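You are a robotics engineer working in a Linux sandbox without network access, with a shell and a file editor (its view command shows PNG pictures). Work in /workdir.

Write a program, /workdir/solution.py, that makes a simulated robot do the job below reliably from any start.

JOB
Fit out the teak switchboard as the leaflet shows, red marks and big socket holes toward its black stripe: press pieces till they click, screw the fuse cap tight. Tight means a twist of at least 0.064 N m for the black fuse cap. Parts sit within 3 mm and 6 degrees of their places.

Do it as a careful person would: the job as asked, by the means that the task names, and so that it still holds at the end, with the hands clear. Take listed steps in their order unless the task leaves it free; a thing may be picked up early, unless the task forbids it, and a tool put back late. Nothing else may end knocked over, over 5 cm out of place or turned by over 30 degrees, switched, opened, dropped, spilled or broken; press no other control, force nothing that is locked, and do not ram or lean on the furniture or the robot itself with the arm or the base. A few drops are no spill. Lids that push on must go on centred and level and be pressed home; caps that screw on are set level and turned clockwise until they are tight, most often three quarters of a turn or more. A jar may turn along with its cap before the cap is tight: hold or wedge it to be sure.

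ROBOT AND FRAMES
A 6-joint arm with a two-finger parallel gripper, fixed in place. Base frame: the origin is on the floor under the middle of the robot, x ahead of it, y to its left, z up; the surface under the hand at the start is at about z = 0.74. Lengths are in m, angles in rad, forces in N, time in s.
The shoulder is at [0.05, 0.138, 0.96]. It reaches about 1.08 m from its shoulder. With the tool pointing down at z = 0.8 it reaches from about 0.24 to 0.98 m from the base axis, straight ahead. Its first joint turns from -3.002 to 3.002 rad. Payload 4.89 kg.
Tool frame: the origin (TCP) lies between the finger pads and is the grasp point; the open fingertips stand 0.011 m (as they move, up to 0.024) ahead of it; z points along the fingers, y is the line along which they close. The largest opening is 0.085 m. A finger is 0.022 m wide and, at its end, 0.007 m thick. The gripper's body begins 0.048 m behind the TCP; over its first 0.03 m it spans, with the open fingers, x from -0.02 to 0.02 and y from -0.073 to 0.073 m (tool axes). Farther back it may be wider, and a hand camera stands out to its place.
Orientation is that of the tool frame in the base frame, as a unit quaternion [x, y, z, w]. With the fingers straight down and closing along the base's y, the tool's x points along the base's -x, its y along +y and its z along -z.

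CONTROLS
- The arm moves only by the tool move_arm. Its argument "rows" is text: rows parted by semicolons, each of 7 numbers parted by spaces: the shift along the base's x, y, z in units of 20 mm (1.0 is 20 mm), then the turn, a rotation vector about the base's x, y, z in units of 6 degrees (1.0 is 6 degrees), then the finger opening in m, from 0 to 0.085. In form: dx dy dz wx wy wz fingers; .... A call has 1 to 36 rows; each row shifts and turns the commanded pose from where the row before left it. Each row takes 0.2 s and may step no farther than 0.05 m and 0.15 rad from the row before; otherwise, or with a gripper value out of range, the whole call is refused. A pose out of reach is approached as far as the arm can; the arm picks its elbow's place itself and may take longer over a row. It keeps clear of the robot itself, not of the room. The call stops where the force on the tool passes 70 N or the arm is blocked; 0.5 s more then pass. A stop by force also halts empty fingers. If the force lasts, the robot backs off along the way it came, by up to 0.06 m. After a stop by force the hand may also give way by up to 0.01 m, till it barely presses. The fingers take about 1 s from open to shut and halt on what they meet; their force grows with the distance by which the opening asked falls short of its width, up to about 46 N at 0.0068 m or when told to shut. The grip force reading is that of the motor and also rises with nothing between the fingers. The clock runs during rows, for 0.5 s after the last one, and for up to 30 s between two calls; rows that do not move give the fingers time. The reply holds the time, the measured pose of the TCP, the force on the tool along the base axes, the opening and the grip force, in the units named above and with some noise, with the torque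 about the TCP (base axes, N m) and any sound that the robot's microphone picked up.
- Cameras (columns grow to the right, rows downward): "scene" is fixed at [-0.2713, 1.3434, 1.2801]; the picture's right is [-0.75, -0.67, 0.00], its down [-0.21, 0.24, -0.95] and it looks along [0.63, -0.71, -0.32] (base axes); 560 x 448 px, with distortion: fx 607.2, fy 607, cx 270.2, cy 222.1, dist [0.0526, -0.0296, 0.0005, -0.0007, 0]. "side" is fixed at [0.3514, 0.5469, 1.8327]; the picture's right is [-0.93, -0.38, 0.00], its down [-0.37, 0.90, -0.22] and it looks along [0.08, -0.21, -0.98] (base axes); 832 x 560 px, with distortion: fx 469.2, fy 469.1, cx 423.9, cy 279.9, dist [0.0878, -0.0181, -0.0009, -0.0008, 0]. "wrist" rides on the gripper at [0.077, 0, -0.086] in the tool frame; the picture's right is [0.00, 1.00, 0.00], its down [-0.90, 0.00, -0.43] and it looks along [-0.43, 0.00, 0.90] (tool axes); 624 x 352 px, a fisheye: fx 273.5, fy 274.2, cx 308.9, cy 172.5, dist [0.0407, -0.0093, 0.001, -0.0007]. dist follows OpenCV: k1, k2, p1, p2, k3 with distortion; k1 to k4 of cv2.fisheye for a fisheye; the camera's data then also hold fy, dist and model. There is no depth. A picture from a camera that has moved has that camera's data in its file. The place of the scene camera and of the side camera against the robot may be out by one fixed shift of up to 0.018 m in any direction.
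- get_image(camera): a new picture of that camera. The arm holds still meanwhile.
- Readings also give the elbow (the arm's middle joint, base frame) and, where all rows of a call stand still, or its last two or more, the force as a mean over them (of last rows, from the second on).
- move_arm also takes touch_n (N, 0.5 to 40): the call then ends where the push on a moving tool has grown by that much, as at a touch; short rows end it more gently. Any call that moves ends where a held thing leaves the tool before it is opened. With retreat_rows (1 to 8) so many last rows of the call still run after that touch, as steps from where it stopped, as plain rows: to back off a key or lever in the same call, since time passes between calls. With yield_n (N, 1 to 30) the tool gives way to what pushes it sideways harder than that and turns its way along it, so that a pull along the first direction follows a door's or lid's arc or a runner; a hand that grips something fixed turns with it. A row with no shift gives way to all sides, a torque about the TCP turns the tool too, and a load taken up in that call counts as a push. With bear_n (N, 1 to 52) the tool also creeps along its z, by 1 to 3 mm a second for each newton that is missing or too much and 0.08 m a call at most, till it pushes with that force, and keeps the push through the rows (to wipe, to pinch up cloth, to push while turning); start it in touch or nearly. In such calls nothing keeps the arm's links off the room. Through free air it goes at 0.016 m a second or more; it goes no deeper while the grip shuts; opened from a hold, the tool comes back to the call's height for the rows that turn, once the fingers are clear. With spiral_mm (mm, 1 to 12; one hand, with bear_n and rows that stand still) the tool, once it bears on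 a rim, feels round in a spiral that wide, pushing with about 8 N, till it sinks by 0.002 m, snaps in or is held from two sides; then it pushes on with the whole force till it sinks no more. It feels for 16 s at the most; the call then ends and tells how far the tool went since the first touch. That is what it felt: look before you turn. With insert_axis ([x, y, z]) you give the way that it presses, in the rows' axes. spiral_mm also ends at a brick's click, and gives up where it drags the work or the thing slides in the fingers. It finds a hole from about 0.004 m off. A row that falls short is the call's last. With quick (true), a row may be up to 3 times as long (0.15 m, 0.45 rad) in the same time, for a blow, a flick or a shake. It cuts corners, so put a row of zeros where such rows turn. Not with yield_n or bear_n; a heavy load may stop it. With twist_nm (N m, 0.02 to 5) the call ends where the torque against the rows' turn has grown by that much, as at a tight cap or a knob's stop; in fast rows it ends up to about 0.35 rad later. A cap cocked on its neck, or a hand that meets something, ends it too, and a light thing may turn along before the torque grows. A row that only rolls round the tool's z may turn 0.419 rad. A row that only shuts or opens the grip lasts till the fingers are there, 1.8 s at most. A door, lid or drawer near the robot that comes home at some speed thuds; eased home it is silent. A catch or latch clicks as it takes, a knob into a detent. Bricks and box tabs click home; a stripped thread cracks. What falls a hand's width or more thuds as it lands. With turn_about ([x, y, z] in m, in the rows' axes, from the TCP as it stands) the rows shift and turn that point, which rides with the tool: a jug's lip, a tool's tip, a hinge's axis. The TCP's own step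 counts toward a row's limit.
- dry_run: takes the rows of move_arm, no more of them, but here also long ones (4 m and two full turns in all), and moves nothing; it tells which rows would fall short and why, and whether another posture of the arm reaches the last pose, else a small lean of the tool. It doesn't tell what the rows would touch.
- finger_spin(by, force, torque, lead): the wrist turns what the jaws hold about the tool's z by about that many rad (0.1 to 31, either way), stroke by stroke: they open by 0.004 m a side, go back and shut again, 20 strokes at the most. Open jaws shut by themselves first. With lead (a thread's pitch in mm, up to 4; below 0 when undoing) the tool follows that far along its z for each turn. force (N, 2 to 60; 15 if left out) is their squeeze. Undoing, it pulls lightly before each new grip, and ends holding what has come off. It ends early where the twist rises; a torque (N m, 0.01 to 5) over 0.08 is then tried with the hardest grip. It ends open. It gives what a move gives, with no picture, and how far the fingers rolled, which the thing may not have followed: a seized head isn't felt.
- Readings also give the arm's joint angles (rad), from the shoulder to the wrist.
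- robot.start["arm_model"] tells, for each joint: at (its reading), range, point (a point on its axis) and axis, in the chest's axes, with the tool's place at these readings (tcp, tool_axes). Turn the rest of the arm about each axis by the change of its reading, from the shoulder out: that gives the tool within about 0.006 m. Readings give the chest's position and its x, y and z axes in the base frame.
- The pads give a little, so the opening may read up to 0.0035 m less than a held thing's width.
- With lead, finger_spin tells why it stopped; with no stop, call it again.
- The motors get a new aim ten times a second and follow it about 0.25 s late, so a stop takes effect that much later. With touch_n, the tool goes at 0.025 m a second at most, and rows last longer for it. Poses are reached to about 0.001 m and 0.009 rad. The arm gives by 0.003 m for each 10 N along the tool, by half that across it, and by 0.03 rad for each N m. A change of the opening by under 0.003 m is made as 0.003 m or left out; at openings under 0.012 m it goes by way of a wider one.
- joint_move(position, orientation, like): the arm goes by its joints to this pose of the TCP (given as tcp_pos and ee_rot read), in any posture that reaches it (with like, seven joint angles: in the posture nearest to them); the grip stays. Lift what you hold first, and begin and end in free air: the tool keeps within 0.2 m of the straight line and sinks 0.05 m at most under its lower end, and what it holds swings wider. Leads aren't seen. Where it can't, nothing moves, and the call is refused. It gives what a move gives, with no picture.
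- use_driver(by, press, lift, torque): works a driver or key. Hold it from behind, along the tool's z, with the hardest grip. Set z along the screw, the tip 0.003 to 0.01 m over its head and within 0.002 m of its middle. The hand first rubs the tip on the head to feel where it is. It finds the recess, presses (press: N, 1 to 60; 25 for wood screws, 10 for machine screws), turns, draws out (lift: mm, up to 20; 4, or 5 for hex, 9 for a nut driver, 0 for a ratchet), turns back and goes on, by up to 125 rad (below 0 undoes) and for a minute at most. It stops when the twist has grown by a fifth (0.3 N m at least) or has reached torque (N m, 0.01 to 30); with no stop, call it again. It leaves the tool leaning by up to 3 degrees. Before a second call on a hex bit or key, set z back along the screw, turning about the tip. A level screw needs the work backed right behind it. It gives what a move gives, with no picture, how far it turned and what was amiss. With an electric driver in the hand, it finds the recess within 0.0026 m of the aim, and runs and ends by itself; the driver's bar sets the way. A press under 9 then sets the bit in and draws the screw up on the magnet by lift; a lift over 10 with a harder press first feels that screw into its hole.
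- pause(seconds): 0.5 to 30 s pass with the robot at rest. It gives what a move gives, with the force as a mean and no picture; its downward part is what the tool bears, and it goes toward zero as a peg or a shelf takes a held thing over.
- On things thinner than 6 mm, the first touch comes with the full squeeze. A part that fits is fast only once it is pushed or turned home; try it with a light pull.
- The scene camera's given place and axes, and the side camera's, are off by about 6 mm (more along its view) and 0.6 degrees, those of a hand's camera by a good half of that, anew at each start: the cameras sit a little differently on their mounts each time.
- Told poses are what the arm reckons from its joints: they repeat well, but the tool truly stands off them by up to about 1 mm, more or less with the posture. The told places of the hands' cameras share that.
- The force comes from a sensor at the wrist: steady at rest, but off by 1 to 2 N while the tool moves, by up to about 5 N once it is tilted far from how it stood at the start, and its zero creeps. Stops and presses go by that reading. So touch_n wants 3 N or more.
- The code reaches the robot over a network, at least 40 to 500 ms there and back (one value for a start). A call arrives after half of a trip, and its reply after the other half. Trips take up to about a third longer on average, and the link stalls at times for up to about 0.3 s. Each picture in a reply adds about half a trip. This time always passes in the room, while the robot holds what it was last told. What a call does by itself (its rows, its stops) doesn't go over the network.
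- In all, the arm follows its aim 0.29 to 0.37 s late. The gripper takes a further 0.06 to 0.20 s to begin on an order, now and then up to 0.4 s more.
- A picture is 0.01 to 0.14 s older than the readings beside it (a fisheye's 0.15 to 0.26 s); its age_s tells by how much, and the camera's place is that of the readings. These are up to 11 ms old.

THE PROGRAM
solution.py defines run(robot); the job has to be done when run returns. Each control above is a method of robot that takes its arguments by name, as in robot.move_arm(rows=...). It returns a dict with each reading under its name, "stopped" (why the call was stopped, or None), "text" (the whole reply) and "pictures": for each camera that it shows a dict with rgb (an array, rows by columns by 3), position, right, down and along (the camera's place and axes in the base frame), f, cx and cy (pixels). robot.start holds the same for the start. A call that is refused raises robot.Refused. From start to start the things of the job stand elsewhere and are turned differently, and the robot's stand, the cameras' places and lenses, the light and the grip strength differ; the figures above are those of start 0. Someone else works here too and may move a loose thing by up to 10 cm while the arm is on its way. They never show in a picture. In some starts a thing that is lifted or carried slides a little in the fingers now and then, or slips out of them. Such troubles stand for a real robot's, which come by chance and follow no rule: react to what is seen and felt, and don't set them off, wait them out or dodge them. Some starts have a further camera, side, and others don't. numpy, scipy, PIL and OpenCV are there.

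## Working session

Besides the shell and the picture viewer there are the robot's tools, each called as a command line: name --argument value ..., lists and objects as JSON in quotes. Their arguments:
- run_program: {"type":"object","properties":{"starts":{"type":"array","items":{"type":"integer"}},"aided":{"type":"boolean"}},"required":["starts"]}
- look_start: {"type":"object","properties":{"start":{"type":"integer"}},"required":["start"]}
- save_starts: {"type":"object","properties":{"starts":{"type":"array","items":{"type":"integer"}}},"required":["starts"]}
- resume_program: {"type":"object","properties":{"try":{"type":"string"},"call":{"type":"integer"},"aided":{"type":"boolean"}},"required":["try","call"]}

Start 0 reads:
time_s: 0.0
tcp_pos: [0.5472, 0.1708, 1.0081]
ee_rot: [0.001, 1.0, 0.0, 0.0]
ft_force: [0.0, 0.0, 0.0]
torque: [0.0, 0.0, 0.0]
width: 0.0852
grasp_force: 0.1
joint angles: [0.073, 0.072, 0.0, 1.848, 1.92, 1.571, 0.075]
elbow: [0.0898, 0.0089, 1.384]
chest position: [0.0, -0.0001, 0.96]
chest axes: [[1.0, 0.0, 0.0], [0.0, 1.0, 0.0], [0.0, 0.0, 1.0]]
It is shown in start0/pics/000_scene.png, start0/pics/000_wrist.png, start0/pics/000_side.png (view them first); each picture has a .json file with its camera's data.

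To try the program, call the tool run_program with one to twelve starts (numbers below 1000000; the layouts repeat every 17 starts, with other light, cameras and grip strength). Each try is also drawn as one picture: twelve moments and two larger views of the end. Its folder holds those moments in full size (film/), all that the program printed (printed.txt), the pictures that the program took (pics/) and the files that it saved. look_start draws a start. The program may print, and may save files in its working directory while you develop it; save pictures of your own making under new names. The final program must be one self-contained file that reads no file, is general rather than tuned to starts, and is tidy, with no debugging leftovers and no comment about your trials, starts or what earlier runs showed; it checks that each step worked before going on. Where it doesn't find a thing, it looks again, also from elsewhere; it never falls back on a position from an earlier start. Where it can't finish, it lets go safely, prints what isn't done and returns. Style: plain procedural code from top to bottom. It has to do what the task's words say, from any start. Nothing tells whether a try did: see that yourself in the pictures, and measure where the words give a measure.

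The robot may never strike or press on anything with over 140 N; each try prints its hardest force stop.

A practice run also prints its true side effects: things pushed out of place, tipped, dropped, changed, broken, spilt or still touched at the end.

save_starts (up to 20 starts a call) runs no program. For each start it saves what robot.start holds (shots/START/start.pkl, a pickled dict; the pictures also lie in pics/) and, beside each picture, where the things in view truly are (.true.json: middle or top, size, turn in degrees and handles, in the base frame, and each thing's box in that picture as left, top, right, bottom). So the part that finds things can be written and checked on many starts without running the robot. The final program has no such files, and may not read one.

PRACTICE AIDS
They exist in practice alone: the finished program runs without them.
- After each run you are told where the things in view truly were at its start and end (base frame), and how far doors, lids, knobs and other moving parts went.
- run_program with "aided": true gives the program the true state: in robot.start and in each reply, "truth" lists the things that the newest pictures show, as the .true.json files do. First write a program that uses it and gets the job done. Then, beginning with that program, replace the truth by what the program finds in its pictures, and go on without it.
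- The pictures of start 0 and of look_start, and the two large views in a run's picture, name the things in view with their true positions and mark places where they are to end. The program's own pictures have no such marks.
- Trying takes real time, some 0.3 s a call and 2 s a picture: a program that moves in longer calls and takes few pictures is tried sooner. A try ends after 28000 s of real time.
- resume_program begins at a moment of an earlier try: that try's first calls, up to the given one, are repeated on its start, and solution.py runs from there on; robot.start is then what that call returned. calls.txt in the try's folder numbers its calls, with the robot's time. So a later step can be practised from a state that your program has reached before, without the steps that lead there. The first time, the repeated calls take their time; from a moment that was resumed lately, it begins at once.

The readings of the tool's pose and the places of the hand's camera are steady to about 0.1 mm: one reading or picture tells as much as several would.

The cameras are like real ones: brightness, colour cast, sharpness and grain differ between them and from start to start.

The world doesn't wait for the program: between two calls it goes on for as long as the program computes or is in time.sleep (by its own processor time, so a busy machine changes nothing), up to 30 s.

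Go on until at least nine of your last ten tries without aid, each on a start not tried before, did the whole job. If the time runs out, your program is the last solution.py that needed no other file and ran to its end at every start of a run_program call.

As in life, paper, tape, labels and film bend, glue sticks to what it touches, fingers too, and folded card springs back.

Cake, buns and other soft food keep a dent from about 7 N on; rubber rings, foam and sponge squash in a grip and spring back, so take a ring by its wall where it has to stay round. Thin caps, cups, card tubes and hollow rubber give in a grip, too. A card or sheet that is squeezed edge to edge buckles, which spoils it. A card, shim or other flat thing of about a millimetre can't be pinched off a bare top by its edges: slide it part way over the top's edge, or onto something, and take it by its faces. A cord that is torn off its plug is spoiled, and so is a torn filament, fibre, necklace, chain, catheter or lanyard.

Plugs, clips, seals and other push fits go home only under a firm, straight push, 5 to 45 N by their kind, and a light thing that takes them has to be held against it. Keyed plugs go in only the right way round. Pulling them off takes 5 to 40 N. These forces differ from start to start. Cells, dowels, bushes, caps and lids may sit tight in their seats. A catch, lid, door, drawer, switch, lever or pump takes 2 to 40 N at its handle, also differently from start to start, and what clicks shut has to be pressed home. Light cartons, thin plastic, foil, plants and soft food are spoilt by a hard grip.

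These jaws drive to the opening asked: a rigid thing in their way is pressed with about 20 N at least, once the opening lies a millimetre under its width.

```bash
cd /workdir; ls -laR . | head -50; cat start0/pics/*.json; nproc; free -g
```

```text
.:
total 16
drwxr-xr-x  4 agent agent 4096 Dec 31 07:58 .
drwxr-xr-x 22 root  root  4096 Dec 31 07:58 ..
drwxr-xr-x  2 agent agent 4096 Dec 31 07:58 pics
drwxr-xr-x  3 agent agent 4096 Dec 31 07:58 start0

./pics:
total 8
drwxr-xr-x 2 agent agent 4096 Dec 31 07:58 .
drwxr-xr-x 4 agent agent 4096 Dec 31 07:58 ..

./start0:
total 12
drwxr-xr-x 3 agent agent 4096 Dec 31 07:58 .
drwxr-xr-x 4 agent agent 4096 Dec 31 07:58 ..
drwxr-xr-x 2 agent agent 4096 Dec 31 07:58 pics

./start0/pics:
total 1384
drwxr-xr-x 2 agent agent   4096 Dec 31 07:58 .
drwxr-xr-x 3 agent agent   4096 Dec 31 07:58 ..
-rw-r--r-- 1 agent agent    278 Jan  1  1970 000_scene.json
-rw-r--r-- 1 agent agent 358346 Jan  1  1970 000_scene.png
-rw-r--r-- 1 agent agent    279 Jan  1  1970 000_side.json
-rw-r--r-- 1 agent agent 720201 Jan  1  1970 000_side.png
-rw-r--r-- 1 agent agent    271 Jan  1  1970 000_wrist.json
-rw-r--r-- 1 agent agent 311785 Jan  1  1970 000_wrist.png
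{"position": [-0.2713, 1.3434, 1.2801], "right": [-0.7459, -0.6661, 0.0], "down": [-0.211, 0.2363, -0.9485], "along": [0.6318, -0.7075, -0.3168], "f": 607.2, "cx": 270.2, "cy": 222.1, "fy": 607.0, "dist": [0.0526, -0.0296, 0.0005, -0.0007, 0], "model": "radial", "age_s": 0.044}{"position": [0.3514, 0.5469, 1.8327], "right": [-0.9263, -0.3769, 0.0], "down": [-0.3675, 0.9032, -0.2217], "along": [0.0835, -0.2053, -0.9751], "f": 469.2, "cx": 423.9, "cy": 279.9, "fy": 469.1, "dist": [0.0878, -0.0181, -0.0009, -0.0008, 0], "model": "radial", "age_s": 0.034}{"position": [0.4713, 0.17, 1.0945], "right": [0.0022, 1.0, -0.0008], "down": [0.9026, -0.0017, 0.4304], "along": [0.4304, -0.0017, -0.9026], "f": 273.5, "cx": 308.9, "cy": 172.5, "fy": 274.2, "dist": [0.0407, -0.0093, 0.001, -0.0007], "model": "fisheye", "age_s": 0.226}2
               total        used        free      shared  buff/cache   available
Mem:               3           0           3           0           0           3
Swap:              0           0           0
```

View /workdir/start0/pics/000_scene.png

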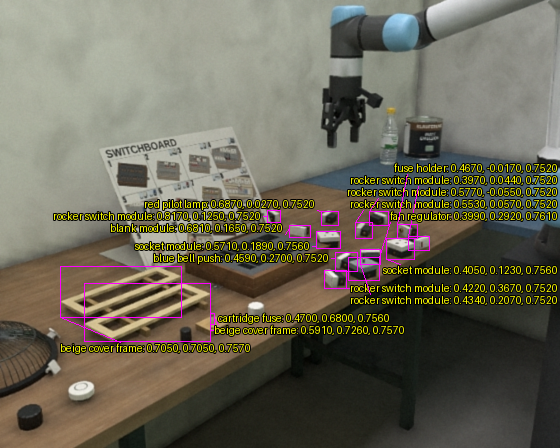

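View /workdir/start0/pics/000_wrist.png

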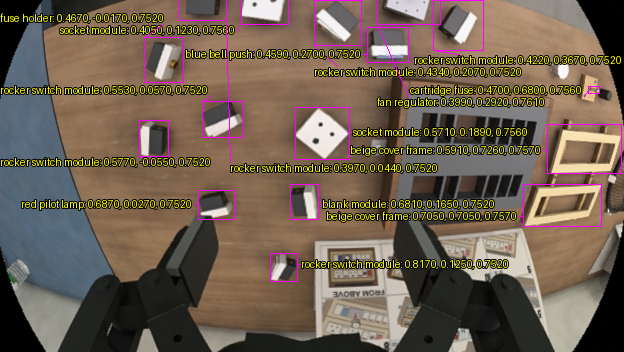

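View /workdir/start0/pics/000_side.png

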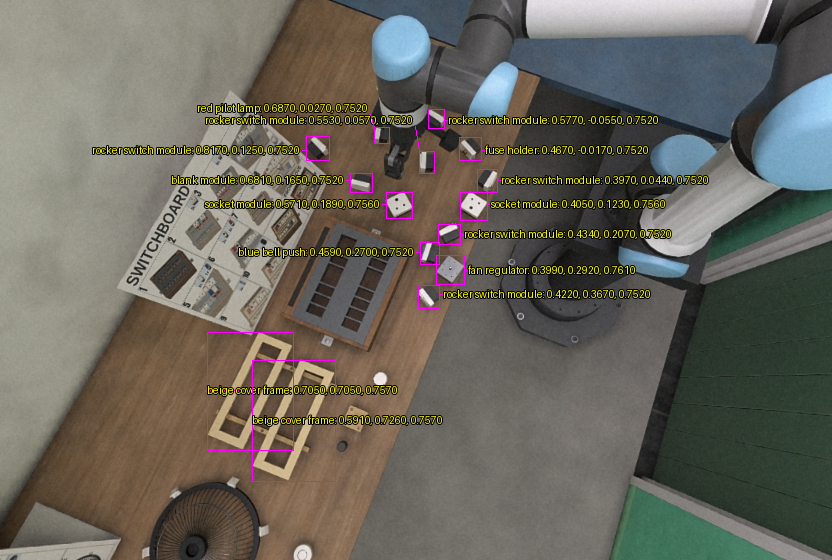

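save_starts --starts '[0,1,2,3,4,5,6,7,8,9,10,11,12,13,14,15,16]'

```text
shots/0: start.pkl, pics/000_scene.true.json, pics/000_wrist.true.json, pics/000_side.true.json
shots/1: start.pkl, pics/000_scene.true.json, pics/000_wrist.true.json, pics/000_side.true.json
shots/2: start.pkl, pics/000_scene.true.json, pics/000_wrist.true.json, pics/000_side.true.json
shots/3: start.pkl, pics/000_scene.true.json, pics/000_wrist.true.json, pics/000_side.true.json
shots/4: start.pkl, pics/000_scene.true.json, pics/000_wrist.true.json, pics/000_side.true.json
shots/5: start.pkl, pics/000_scene.true.json, pics/000_wrist.true.json, pics/000_side.true.json
shots/6: start.pkl, pics/000_scene.true.json, pics/000_wrist.true.json, pics/000_side.true.json
shots/7: start.pkl, pics/000_scene.true.json, pics/000_wrist.true.json, pics/000_side.true.json
shots/8: start.pkl, pics/000_scene.true.json, pics/000_wrist.true.json, pics/000_side.true.json
shots/9: start.pkl, pics/000_scene.true.json, pics/000_wrist.true.json, pics/000_side.true.json
shots/10: start.pkl, pics/000_scene.true.json, pics/000_wrist.true.json, pics/000_side.true.json
shots/11: start.pkl, pics/000_scene.true.json, pics/000_wrist.true.json, pics/000_side.true.json
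shots/12: start.pkl, pics/000_scene.true.json, pics/000_wrist.true.json, pics/000_side.true.json
shots/13: start.pkl, pics/000_scene.true.json, pics/000_wrist.true.json, pics/000_side.true.json
shots/14: start.pkl, pics/000_scene.true.json, pics/000_wrist.true.json, pics/000_side.true.json
shots/15: start.pkl, pics/000_scene.true.json, pics/000_wrist.true.json, pics/000_side.true.json
shots/16: start.pkl, pics/000_scene.true.json, pics/000_wrist.true.json, pics/000_side.true.json
```

```bash
cd /workdir; ls shots/0 shots/0/pics; python3 -c "
import json,pickle
d=json.load(open('shots/0/pics/000_side.true.json'))
print(type(d))
if isinstance(d,dict):
  for k,v in d.items():
    if isinstance(v,list):
      for e in v: print(e)
    else: print(k,v)
else:
  for e in d: print(e)
s=pickle.load(open('shots/0/start.pkl','rb'))
for k,v in s.items():
  if k!='pictures': print(k,v)
for k,v in s['pictures'].items(): print(k,{a:(b if a!='rgb' else b.shape) for a,b in v.items()})
"; python3 -V; pip list 2>/dev/null
```

```text
shots/0:
pics
start.pkl

shots/0/pics:
000_scene.json
000_scene.png
000_scene.true.json
000_side.json
000_side.png
000_side.true.json
000_wrist.json
000_wrist.png
000_wrist.true.json
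<class 'dict'>
time_s 0.0
{'name': 'cartridge fuse', 'centre': [0.47, 0.68, 0.756], 'size': [0.006, 0.006, 0.032], 'yaw': -90.0, 'tilt': 0, 'foot_top_z': [0.74, 0.772]}
{'name': 'socket module', 'centre': [0.571, 0.189, 0.756], 'size': [0.049, 0.045, 0.032], 'yaw': -130.0, 'tilt': 0, 'foot_top_z': [0.74, 0.772], 'box': [386, 192, 412, 218]}
{'name': 'socket module', 'centre': [0.405, 0.123, 0.756], 'size': [0.049, 0.045, 0.032], 'yaw': -12.0, 'tilt': 0, 'foot_top_z': [0.74, 0.772], 'box': [460, 192, 487, 220]}
{'name': 'rocker switch module', 'centre': [0.817, 0.125, 0.752], 'size': [0.024, 0.045, 0.036], 'yaw': 64.0, 'tilt': 83, 'foot_top_z': [0.738, 0.766], 'box': [306, 136, 329, 160]}
{'name': 'rocker switch module', 'centre': [0.553, 0.057, 0.752], 'size': [0.024, 0.045, 0.036], 'yaw': -161.0, 'tilt': 83, 'foot_top_z': [0.738, 0.766], 'box': [419, 151, 434, 173]}
{'name': 'rocker switch module', 'centre': [0.422, 0.367, 0.752], 'size': [0.024, 0.045, 0.036], 'yaw': -120.0, 'tilt': 83, 'foot_top_z': [0.738, 0.766], 'box': [418, 285, 439, 308]}
{'name': 'rocker switch module', 'centre': [0.434, 0.207, 0.752], 'size': [0.024, 0.045, 0.036], 'yaw': 137.0, 'tilt': 83, 'foot_top_z': [0.738, 0.766], 'box': [438, 224, 460, 244]}
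{'name': 'rocker switch module', 'centre': [0.577, -0.055, 0.752], 'size': [0.024, 0.045, 0.036], 'yaw': 74.0, 'tilt': 83, 'foot_top_z': [0.738, 0.766], 'box': [428, 109, 444, 128]}
{'name': 'rocker switch module', 'centre': [0.397, 0.044, 0.752], 'size': [0.024, 0.045, 0.036], 'yaw': -10.0, 'tilt': 83, 'foot_top_z': [0.738, 0.766], 'box': [477, 169, 497, 192]}
{'name': 'fan regulator', 'centre': [0.399, 0.292, 0.761], 'size': [0.049, 0.045, 0.043], 'yaw': 76.0, 'tilt': 0, 'foot_top_z': [0.74, 0.783], 'box': [436, 255, 464, 284]}
{'name': 'blue bell push', 'centre': [0.459, 0.27, 0.752], 'size': [0.024, 0.045, 0.036], 'yaw': -175.0, 'tilt': 83, 'foot_top_z': [0.738, 0.766], 'box': [420, 242, 439, 264]}
{'name': 'blank module', 'centre': [0.681, 0.165, 0.752], 'size': [0.024, 0.045, 0.032], 'yaw': -83.0, 'tilt': 83, 'foot_top_z': [0.738, 0.766], 'box': [350, 173, 372, 192]}
{'name': 'red pilot lamp', 'centre': [0.687, 0.027, 0.752], 'size': [0.024, 0.045, 0.035], 'yaw': -166.0, 'tilt': 83, 'foot_top_z': [0.738, 0.766], 'box': [374, 127, 389, 143]}
{'name': 'fuse holder', 'centre': [0.467, -0.017, 0.752], 'size': [0.024, 0.045, 0.039], 'yaw': -118.0, 'tilt': 83, 'foot_top_z': [0.738, 0.766], 'box': [459, 137, 481, 160]}
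{'name': 'beige cover frame', 'centre': [0.705, 0.705, 0.757], 'size': [0.234, 0.082, 0.007], 'yaw': -90.0, 'tilt': 0, 'foot_top_z': [0.754, 0.761], 'box': [207, 332, 293, 450]}
{'name': 'beige cover frame', 'centre': [0.591, 0.726, 0.757], 'size': [0.234, 0.082, 0.007], 'yaw': -89.0, 'tilt': 0, 'foot_top_z': [0.754, 0.761], 'box': [252, 360, 335, 481]}
stopped None
text time_s: 0.0
tcp_pos: [0.5472, 0.1708, 1.0081]
ee_rot: [0.001, 1.0, 0.0, 0.0]
ft_force: [0.0, 0.0, 0.0]
torque: [0.0, 0.0, 0.0]
width: 0.0852
grasp_force: 0.1
joint angles: [0.073, 0.072, 0.0, 1.848, 1.92, 1.571, 0.075]
elbow: [0.0898, 0.0089, 1.384]
chest position: [0.0, -0.0001, 0.96]
chest axes: [[1.0, 0.0, 0.0], [0.0, 1.0, 0.0], [0.0, 0.0, 1.0]]
time_s 0.0
tcp_pos [0.5472, 0.1708, 1.0081]
ee_rot [0.001, 1.0, 0.0, 0.0]
ft_force [0.0, 0.0, 0.0]
torque [0.0, 0.0, 0.0]
width 0.0852
grasp_force 0.1
joint angles [0.073, 0.072, 0.0, 1.848, 1.92, 1.571, 0.075]
elbow [0.0898, 0.0089, 1.384]
chest position [0.0, -0.0001, 0.96]
chest axes [[1.0, 0.0, 0.0], [0.0, 1.0, 0.0], [0.0, 0.0, 1.0]]
arm_model {'at': [0.07418, 0.07103, 0.0, 1.84813, 1.91899, 1.57062, 0.07522], 'range': [[-2.96706, 2.96706], [-1.65806, 1.95477], [0.0, 0.0], [0.03491, 2.86234], [-1.15192, 4.76475], [-2.96706, 2.96706], [-3.05433, 3.05433]], 'point': [[0.06, 0.0, 0.0], [0.0498, 0.1376, 0.0], [0.0498, 0.1376, 0.0], [0.0895, 0.0092, 0.4239], [0.457, 0.0365, 0.2901], [0.4476, 0.1632, 0.2901], [0.5473, 0.1706, 0.1901]], 'axis': [[0.0, 0.0, 1.0], [-0.0741, 0.9973, 0.0], [0.0, 0.0, 0.0], [-0.0741, 0.9973, 0.0], [0.0741, -0.9973, 0.0], [-0.9973, -0.0741, 0.0001], [-0.0001, 0.0001, -1.0]], 'slides': [False, False, False, False, False, False, False], 'tcp': [0.5473, 0.1706, 0.0481], 'tool_axes': [[-1.0, 0.0011, 0.0001], [0.0011, 1.0, 0.0001], [-0.0001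, 0.0001, -1.0]]}
scene {'position': array([-0.2713,  1.3434,  1.2801]), 'right': array([-0.7459, -0.6661,  0.    ]), 'down': array([-0.211 ,  0.2363, -0.9485]), 'along': array([ 0.6318, -0.7075, -0.3168]), 'f': 607.2, 'cx': 270.2, 'cy': 222.1, 'fy': 607.0, 'dist': array([ 0.0526, -0.0296,  0.0005, -0.0007,  0.    ]), 'model': 'radial', 'age_s': 0.044, 'rgb': (448, 560, 3)}
wrist {'position': array([0.4713, 0.17  , 1.0945]), 'right': array([ 2.2e-03,  1.0e+00, -8.0e-04]), 'down': array([ 0.9026, -0.0017,  0.4304]), 'along': array([ 0.4304, -0.0017, -0.9026]), 'f': 273.5, 'cx': 308.9, 'cy': 172.5, 'fy': 274.2, 'dist': array([ 0.0407, -0.0093,  0.001 , -0.0007]), 'model': 'fisheye', 'age_s': 0.226, 'rgb': (352, 624, 3)}
side {'position': array([0.3514, 0.5469, 1.8327]), 'right': array([-0.9263, -0.3769,  0.    ]), 'down': array([-0.3675,  0.9032, -0.2217]), 'along': array([ 0.0835, -0.2053, -0.9751]), 'f': 469.2, 'cx': 423.9, 'cy': 279.9, 'fy': 469.1, 'dist': array([ 0.0878, -0.0181, -0.0009, -0.0008,  0.    ]), 'model': 'radial', 'age_s': 0.034, 'rgb': (560, 832, 3)}
Python 3.13.15
```

```bash
cd /workdir; cat shots/0/pics/000_scene.true.json | head -c 600; echo; python3 -c "
import json,pickle,collections
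for s in range(17):
  al={}
  for c in ['side','scene','wrist']:
    d=json.load(open(f'shots/{s}/pics/000_{c}.true.json'))
    for k,v in d.items():
      if isinstance(v,list):
        for e in v: al[(e['name'],tuple(e.get('centre',e.get('top'))))]=e
  cnt=collections.Counter((e['name'][:12],e['tilt']) for e in al.values())
  st=pickle.load(open(f'shots/{s}/start.pkl','rb'))
  print(s,st['tcp_pos'],st['chest position'],list(st['pictures']),len(al)); print('   ',dict(cnt))
"; python3 -c "
import cv2,scipy,numpy,PIL; print(cv2.__version__,scipy.__version__,numpy.__version__)
import pkgutil; print([m.name for m in pkgutil.iter_modules() if 'site-packages' in str(m.module_finder)])"; which gcc g++ cc
```

```text
{"time_s": 0.0, "things": [{"name": "cartridge fuse", "centre": [0.47, 0.68, 0.756], "size": [0.006, 0.006, 0.032], "yaw": -90.0, "tilt": 0, "foot_top_z": [0.74, 0.772], "box": [210, 313, 214, 324]}, {"name": "socket module", "centre": [0.571, 0.189, 0.756], "size": [0.049, 0.045, 0.032], "yaw": -130.0, "tilt": 0, "foot_top_z": [0.74, 0.772], "box": [316, 231, 340, 248]}, {"name": "socket module", "centre": [0.405, 0.123, 0.756], "size": [0.049, 0.045, 0.032], "yaw": -12.0, "tilt": 0, "foot_top_z": [0.74, 0.772], "box": [386, 238, 414, 259]}, {"name": "rocker switch module", "centre": [0.817, 
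0 [0.5472, 0.1708, 1.0081] [0.0, -0.0001, 0.96] ['scene', 'wrist', 'side'] 16
    {('cartridge fu', 0): 1, ('socket modul', 0): 2, ('rocker switc', 83): 6, ('fan regulato', 0): 1, ('blue bell pu', 83): 1, ('blank module', 83): 1, ('red pilot la', 83): 1, ('fuse holder', 83): 1, ('beige cover ', 0): 2}
1 [0.4363, 0.4645, 1.0888] [0.0002, 0.0, 0.9601] ['scene', 'wrist', 'side'] 16
    {('cartridge fu', 0): 1, ('socket modul', 0): 2, ('rocker switc', 83): 6, ('fan regulato', 0): 1, ('blue bell pu', 83): 1, ('blank module', 83): 1, ('red pilot la', 83): 1, ('fuse holder', 83): 1, ('beige cover ', 0): 2}
2 [0.6289, -0.1034, 0.9927] [0.0001, 0.0002, 0.9602] ['scene', 'wrist', 'side'] 16
    {('cartridge fu', 0): 1, ('socket modul', 0): 2, ('rocker switc', 83): 6, ('fan regulato', 0): 1, ('blue bell pu', 83): 1, ('blank module', 83): 1, ('red pilot la', 83): 1, ('fuse holder', 83): 1, ('beige cover ', 0): 2}
3 [0.5601, -0.166, 1.0548] [0.0001, 0.0, 0.9599] ['scene', 'wrist', 'side'] 16
    {('cartridge fu', 0): 1, ('socket modul', 0): 2, ('rocker switc', 83): 6, ('fan regulato', 0): 1, ('blue bell pu', 83): 1, ('blank module', 83): 1, ('red pilot la', 83): 1, ('fuse holder', 83): 1, ('beige cover ', 12): 1, ('beige cover ', 0): 1}
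4 [0.0997, -0.5133, 0.9967] [-0.0, 0.0, 0.96] ['scene', 'wrist', 'side'] 16
    {('cartridge fu', 0): 1, ('socket modul', 0): 2, ('rocker switc', 83): 6, ('fan regulato', 0): 1, ('blue bell pu', 83): 1, ('blank module', 83): 1, ('red pilot la', 83): 1, ('fuse holder', 83): 1, ('beige cover ', 0): 2}
5 [0.1596, 0.4149, 1.0326] [-0.0, -0.0001, 0.9599] ['scene', 'wrist', 'side'] 16
    {('cartridge fu', 0): 1, ('socket modul', 0): 2, ('rocker switc', 83): 6, ('fan regulato', 0): 1, ('blue bell pu', 83): 1, ('blank module', 83): 1, ('red pilot la', 83): 1, ('fuse holder', 83): 1, ('beige cover ', 0): 2}
6 [0.3114, 0.3688, 1.027] [0.0, 0.0001, 0.96] ['scene', 'wrist', 'side'] 16
    {('cartridge fu', 0): 1, ('socket modul', 0): 2, ('rocker switc', 83): 6, ('fan regulato', 0): 1, ('blue bell pu', 83): 1, ('blank module', 83): 1, ('red pilot la', 83): 1, ('fuse holder', 83): 1, ('beige cover ', 10): 1, ('beige cover ', 0): 1}
7 [0.4433, 0.178, 1.052] [-0.0, 0.0001, 0.9599] ['scene', 'wrist', 'side'] 16
    {('cartridge fu', 0): 1, ('socket modul', 0): 2, ('rocker switc', 83): 6, ('fan regulato', 0): 1, ('blue bell pu', 83): 1, ('blank module', 83): 1, ('red pilot la', 83): 1, ('fuse holder', 83): 1, ('beige cover ', 0): 2}
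8 [0.6119, 0.1933, 1.099] [-0.0002, 0.0002, 0.96] ['scene', 'wrist', 'side'] 16
    {('cartridge fu', 0): 1, ('socket modul', 0): 2, ('rocker switc', 83): 6, ('fan regulato', 0): 1, ('blue bell pu', 83): 1, ('blank module', 83): 1, ('red pilot la', 83): 1, ('fuse holder', 83): 1, ('beige cover ', 12): 1, ('beige cover ', 0): 1}
9 [0.6109, 0.0712, 1.0986] [0.0001, -0.0, 0.9601] ['scene', 'wrist', 'side'] 16
    {('cartridge fu', 0): 1, ('socket modul', 0): 2, ('rocker switc', 83): 5, ('rocker switc', 82): 1, ('fan regulato', 0): 1, ('blue bell pu', 83): 1, ('blank module', 83): 1, ('red pilot la', 83): 1, ('fuse holder', 83): 1, ('beige cover ', 0): 2}
10 [0.5245, -0.2111, 1.0888] [-0.0, 0.0001, 0.9599] ['scene', 'wrist', 'side'] 16
    {('cartridge fu', 0): 1, ('socket modul', 0): 2, ('rocker switc', 83): 6, ('fan regulato', 0): 1, ('blue bell pu', 83): 1, ('blank module', 83): 1, ('red pilot la', 83): 1, ('fuse holder', 83): 1, ('beige cover ', 0): 2}
11 [0.5445, 0.1324, 0.9954] [-0.0, 0.0, 0.9597] ['scene', 'wrist', 'side'] 16
    {('cartridge fu', 0): 1, ('socket modul', 0): 2, ('rocker switc', 83): 6, ('fan regulato', 0): 1, ('blue bell pu', 83): 1, ('blank module', 83): 1, ('red pilot la', 83): 1, ('fuse holder', 83): 1, ('beige cover ', 0): 1, ('beige cover ', 12): 1}
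12 [0.3568, 0.2493, 1.0315] [0.0001, -0.0001, 0.96] ['scene', 'wrist', 'side'] 16
    {('cartridge fu', 0): 1, ('socket modul', 0): 2, ('rocker switc', 83): 6, ('fan regulato', 0): 1, ('blue bell pu', 83): 1, ('blank module', 83): 1, ('red pilot la', 83): 1, ('fuse holder', 83): 1, ('beige cover ', 0): 2}
13 [0.4789, -0.0202, 1.0008] [0.0, 0.0002, 0.96] ['scene', 'wrist', 'side'] 16
    {('cartridge fu', 0): 1, ('socket modul', 0): 2, ('rocker switc', 83): 5, ('rocker switc', 90): 1, ('fan regulato', 0): 1, ('blue bell pu', 83): 1, ('blank module', 83): 1, ('red pilot la', 83): 1, ('fuse holder', 83): 1, ('beige cover ', 0): 2}
14 [0.2835, 0.5403, 1.0526] [0.0, 0.0, 0.96] ['scene', 'wrist', 'side'] 16
    {('cartridge fu', 0): 1, ('socket modul', 0): 2, ('rocker switc', 83): 6, ('fan regulato', 0): 1, ('blue bell pu', 83): 1, ('blank module', 83): 1, ('red pilot la', 83): 1, ('fuse holder', 83): 1, ('beige cover ', 0): 2}
15 [0.5125, -0.0503, 1.0318] [-0.0001, -0.0001, 0.9599] ['scene', 'wrist', 'side'] 16
    {('cartridge fu', 0): 1, ('socket modul', 0): 2, ('rocker switc', 83): 6, ('fan regulato', 0): 1, ('blue bell pu', 83): 1, ('blank module', 83): 1, ('red pilot la', 83): 1, ('fuse holder', 83): 1, ('beige cover ', 0): 2}
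16 [0.4035, 0.2284, 1.0852] [0.0, 0.0001, 0.9601] ['scene', 'wrist', 'side'] 16
    {('cartridge fu', 0): 1, ('socket modul', 0): 2, ('rocker switc', 83): 6, ('fan regulato', 0): 1, ('blue bell pu', 83): 1, ('blank module', 83): 1, ('red pilot la', 83): 1, ('fuse holder', 83): 1, ('beige cover ', 0): 1, ('beige cover ', 9): 1}
4.12.0 1.16.1 2.3.5
['OpenGL', 'PIL', 'absl', 'etils', 'fsspec', 'glfw', 'importlib_resources', 'mujoco', 'numpy', 'scipy', 'typing_extensions', 'zipp']which: no gcc in (/usr/local/sbin:/usr/local/bin:/usr/sbin:/usr/bin:/sbin:/bin)
which: no g++ in (/usr/local/sbin:/usr/local/bin:/usr/sbin:/usr/bin:/sbin:/bin)
which: no cc in (/usr/local/sbin:/usr/local/bin:/usr/sbin:/usr/bin:/sbin:/bin)
```

```bash
cd /workdir; mkdir -p tmp; python3 -c "
import cv2,numpy as np
a=cv2.imread('shots/0/pics/000_side.png')[80:500,100:520]
cv2.imwrite('tmp/a.png',cv2.resize(a,None,fx=3,fy=3,interpolation=cv2.INTER_CUBIC))
a=cv2.imread('shots/0/pics/000_wrist.png')
cv2.imwrite('tmp/b.png',cv2.resize(a,None,fx=2.4,fy=2.4,interpolation=cv2.INTER_CUBIC))
"
```

```text
(no output)
```

View /workdir/tmp/a.png

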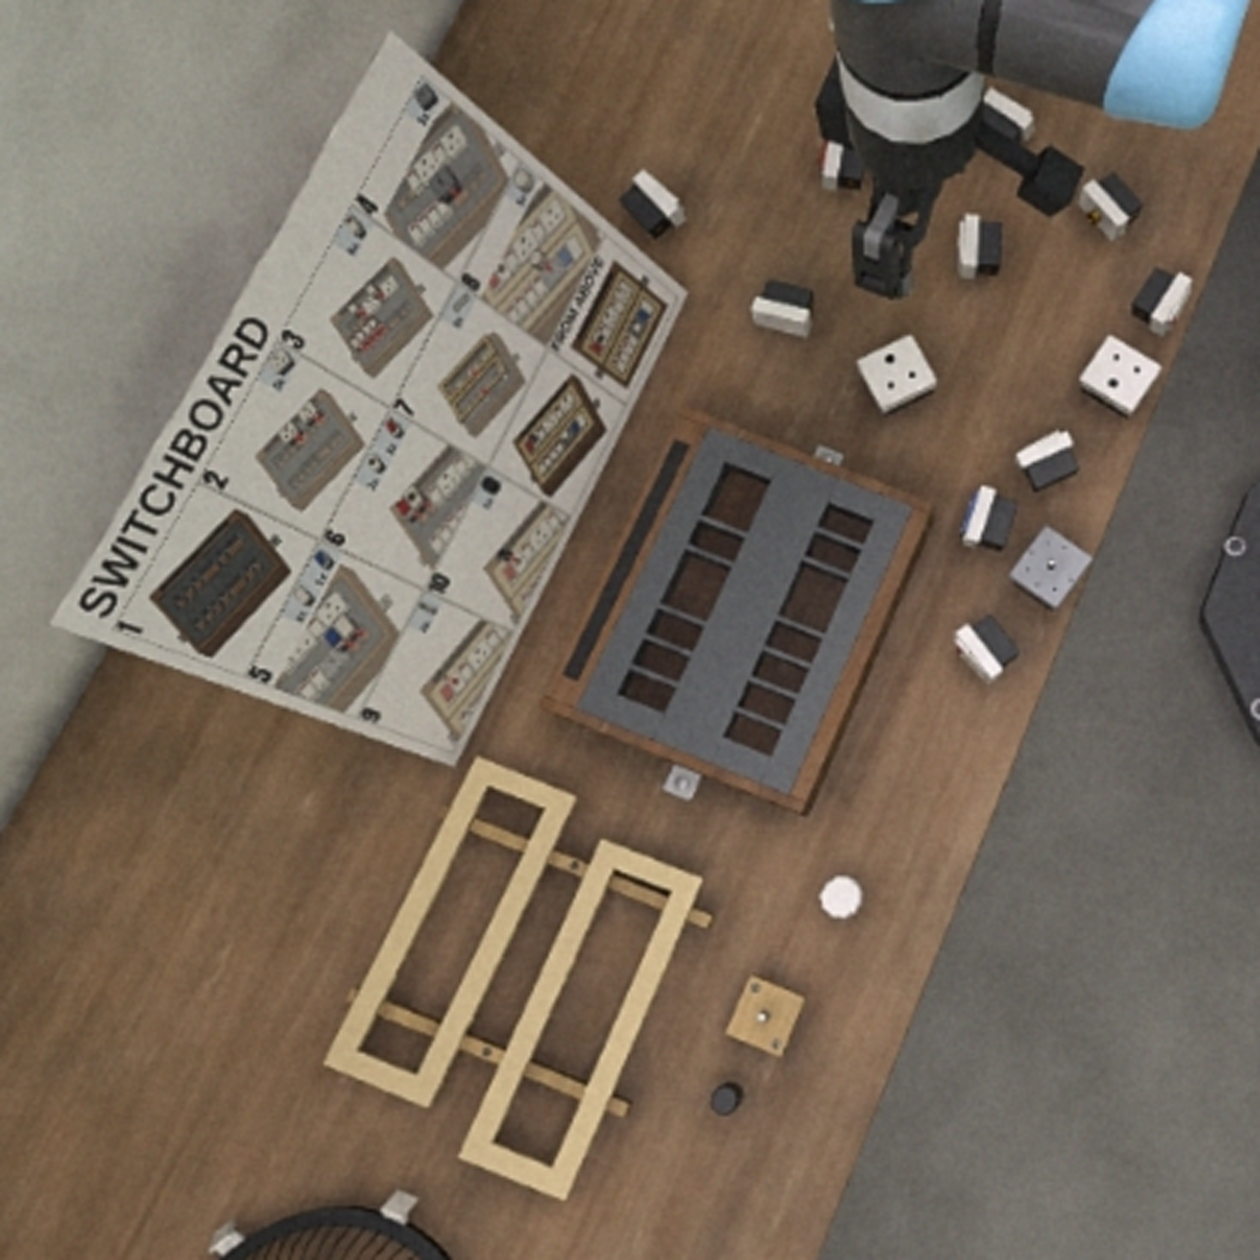

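View /workdir/tmp/b.png

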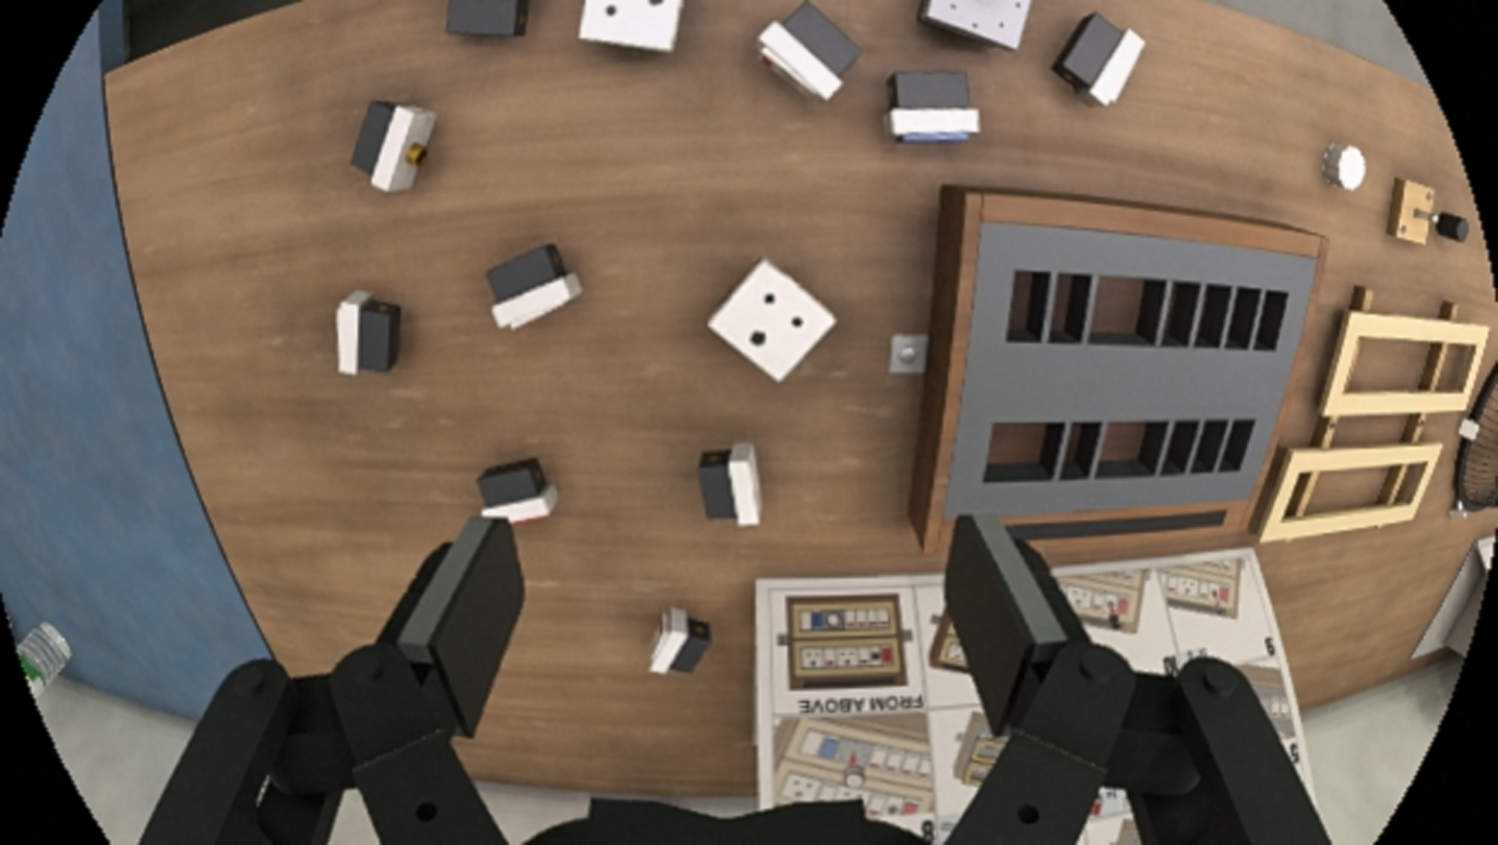

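```bash
cd /workdir; cat > common.py <<'EOF'
import json,pickle,cv2,numpy as np
def load(s): return pickle.load(open(f'shots/{s}/start.pkl','rb'))
def truth(s):
    al={}
    import os
    for c in ['side','scene','wrist']:
        p=f'shots/{s}/pics/000_{c}.true.json'
        if not os.path.exists(p): continue
        for e in json.load(open(p))['things']: al[(e['name'],tuple(e.get('centre',e.get('top'))))]=e
    return list(al.values())
def project(c,P):
    P=np.asarray(P,float); d=P-np.asarray(c['position'])
    x=d@np.asarray(c['right']); y=d@np.asarray(c['down']); z=d@np.asarray(c['along'])
    k=c['dist']
    if c['model']=='fisheye':
        r=np.hypot(x,y)+1e-12; t=np.arctan2(r,z); t2=t*t
        td=t*(1+t2*(k[0]+t2*(k[1]+t2*(k[2]+t2*k[3]))))
        u=x/r*td; v=y/r*td
    else:
        a=x/z;b=y/z;r2=a*a+b*b; g=1+r2*(k[0]+r2*(k[1]+r2*k[4]))
        u=a*g+2*k[2]*a*b+k[3]*(r2+2*a*a); v=b*g+k[2]*(r2+2*b*b)+2*k[3]*a*b
    return np.stack([c['cx']+c['f']*u,c['cy']+c['fy']*v],-1)
def ortho(c,o,ex,ey,w,h,res):
    j,i=np.meshgrid(np.arange(w)-w/2,np.arange(h)-h/2)
    P=np.asarray(o)+res*(j[...,None]*np.asarray(ex)+i[...,None]*np.asarray(ey))
    uv=project(c,P).astype(np.float32)
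    return cv2.remap(c['rgb'],uv[...,0],uv[...,1],cv2.INTER_CUBIC)
def save(p,im): cv2.imwrite(p,np.ascontiguousarray(im[...,::-1]) if im.ndim==3 else im)
EOF
python3 -c "
from common import *
ims=[]
for s in range(17):
  st=load(s);T=truth(s)
  c=np.mean([e['centre'] for e in T if 'frame' in e['name']],0)*.5+.5*np.mean([e['centre'] for e in T if 'frame' not in e['name']],0); 
  z=min(e['foot_top_z'][0] for e in T if 'socket' in e['name'])
  c[2]=z
  im=ortho(st['pictures']['side'],c,[0,-1,0],[-1,0,0],500,440,0.0024)
  cv2.putText(im,str(s),(5,25),0,1,(255,255,0),2)
  b=(np.array([250+c[1]/0.0024,220+c[0]/0.0024])).astype(int); cv2.circle(im,tuple(map(int,b)),5,(255,0,0),-1)
  ims.append(im); print(s,z,st['ee_rot'],st['joint angles'],st['pictures']['side']['position'],st['pictures']['wrist']['rgb'].shape,st['pictures']['wrist']['f'])
ims.append(ims[0]*0)
for k in range(2):
  save(f'tmp/o{k}.png',np.vstack([np.hstack(ims[k*9+3*i:k*9+3*i+3]) for i in range(3)]))
"
```

```text
0 0.74 [0.001, 1.0, 0.0, 0.0] [0.073, 0.072, 0.0, 1.848, 1.92, 1.571, 0.075] [0.3514 0.5469 1.8327] (352, 624, 3) 273.5
1 0.74 [0.0, 1.0, 0.0, 0.0] [0.663, 0.22, 0.0, 1.463, 1.682, 1.571, 0.663] [0.4032 0.0555 1.857 ] (352, 624, 3) 273.5
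2 0.74 [-0.001, 1.0, 0.0, 0.001] [-0.415, 0.227, 0.0, 1.707, 1.936, 1.571, -0.415] [0.3638 0.3125 1.8468] (352, 624, 3) 273.5
3 0.74 [0.0, 1.0, 0.0, 0.0] [-0.578, 0.065, 0.0, 1.731, 1.796, 1.571, -0.578] [0.2857 0.4078 1.8508] (352, 624, 3) 273.5
4 0.74 [0.002, 1.0, 0.001, 0.0] [-1.758, 0.079, 0.0, 1.871, 1.948, 1.571, -1.754] [ 0.1082 -0.5218  1.8045] (352, 624, 3) 273.5
5 0.74 [-0.001, 1.0, 0.0, -0.001] [1.016, -0.171, 0.0, 2.011, 1.838, 1.571, 1.014] [0.3443 0.1175 1.922 ] (352, 624, 3) 273.5
6 0.74 [-0.001, 1.0, 0.0, 0.0] [0.667, -0.117, 0.0, 1.981, 1.862, 1.571, 0.667] [0.3895 0.4714 1.8596] (352, 624, 3) 273.5
7 0.74 [0.0, 1.0, 0.0, 0.0] [0.112, -0.195, 0.0, 1.979, 1.784, 1.571, 0.11] [ 0.3524 -0.4254  1.8034] (352, 624, 3) 273.5
8 0.74 [-0.001, 1.0, 0.0, 0.0] [0.105, 0.187, 0.0, 1.478, 1.665, 1.571, 0.105] [0.9138 0.0741 2.1978] (352, 624, 3) 273.5
9 0.74 [0.0, 1.0, 0.0, 0.0] [-0.115, 0.117, 0.0, 1.562, 1.679, 1.571, -0.117] [0.181  0.3952 2.199 ] (352, 624, 3) 273.5
10 0.74 [0.0, 1.0, 0.0, 0.0] [-0.691, 0.009, 0.0, 1.7, 1.71, 1.571, -0.693] [ 0.8764 -0.4976  2.2   ] (352, 624, 3) 273.5
11 0.74 [0.0, 1.0, 0.0, 0.001] [-0.003, 0.049, 0.0, 1.908, 1.957, 1.571, -0.003] [0.64  0.291 1.876] (352, 624, 3) 273.5
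12 0.74 [0.0, 1.0, 0.001, 0.0] [0.346, -0.278, 0.0, 2.094, 1.817, 1.569, 0.344] [0.3723 0.2819 1.8937] (352, 624, 3) 273.5
13 0.74 [-0.001, 1.0, -0.001, 0.0] [-0.374, -0.166, 0.0, 2.091, 1.925, 1.573, -0.375] [0.3325 0.3321 1.8522] (352, 624, 3) 273.5
14 0.74 [-0.001, 1.0, 0.001, 0.001] [0.946, 0.202, 0.0, 1.58, 1.784, 1.571, 0.946] [0.3362 0.1965 1.892 ] (352, 624, 3) 273.5
15 0.74 [0.0, 1.0, 0.0, -0.001] [-0.41, -0.098, 0.0, 1.95, 1.852, 1.573, -0.41] [0.3567 0.3583 1.8462] (352, 624, 3) 273.5
16 0.74 [0.001, 1.0, 0.0, 0.001] [0.255, -0.237, 0.0, 1.925, 1.691, 1.571, 0.257] [0.3355 0.3856 1.8692] (352, 624, 3) 273.5
```

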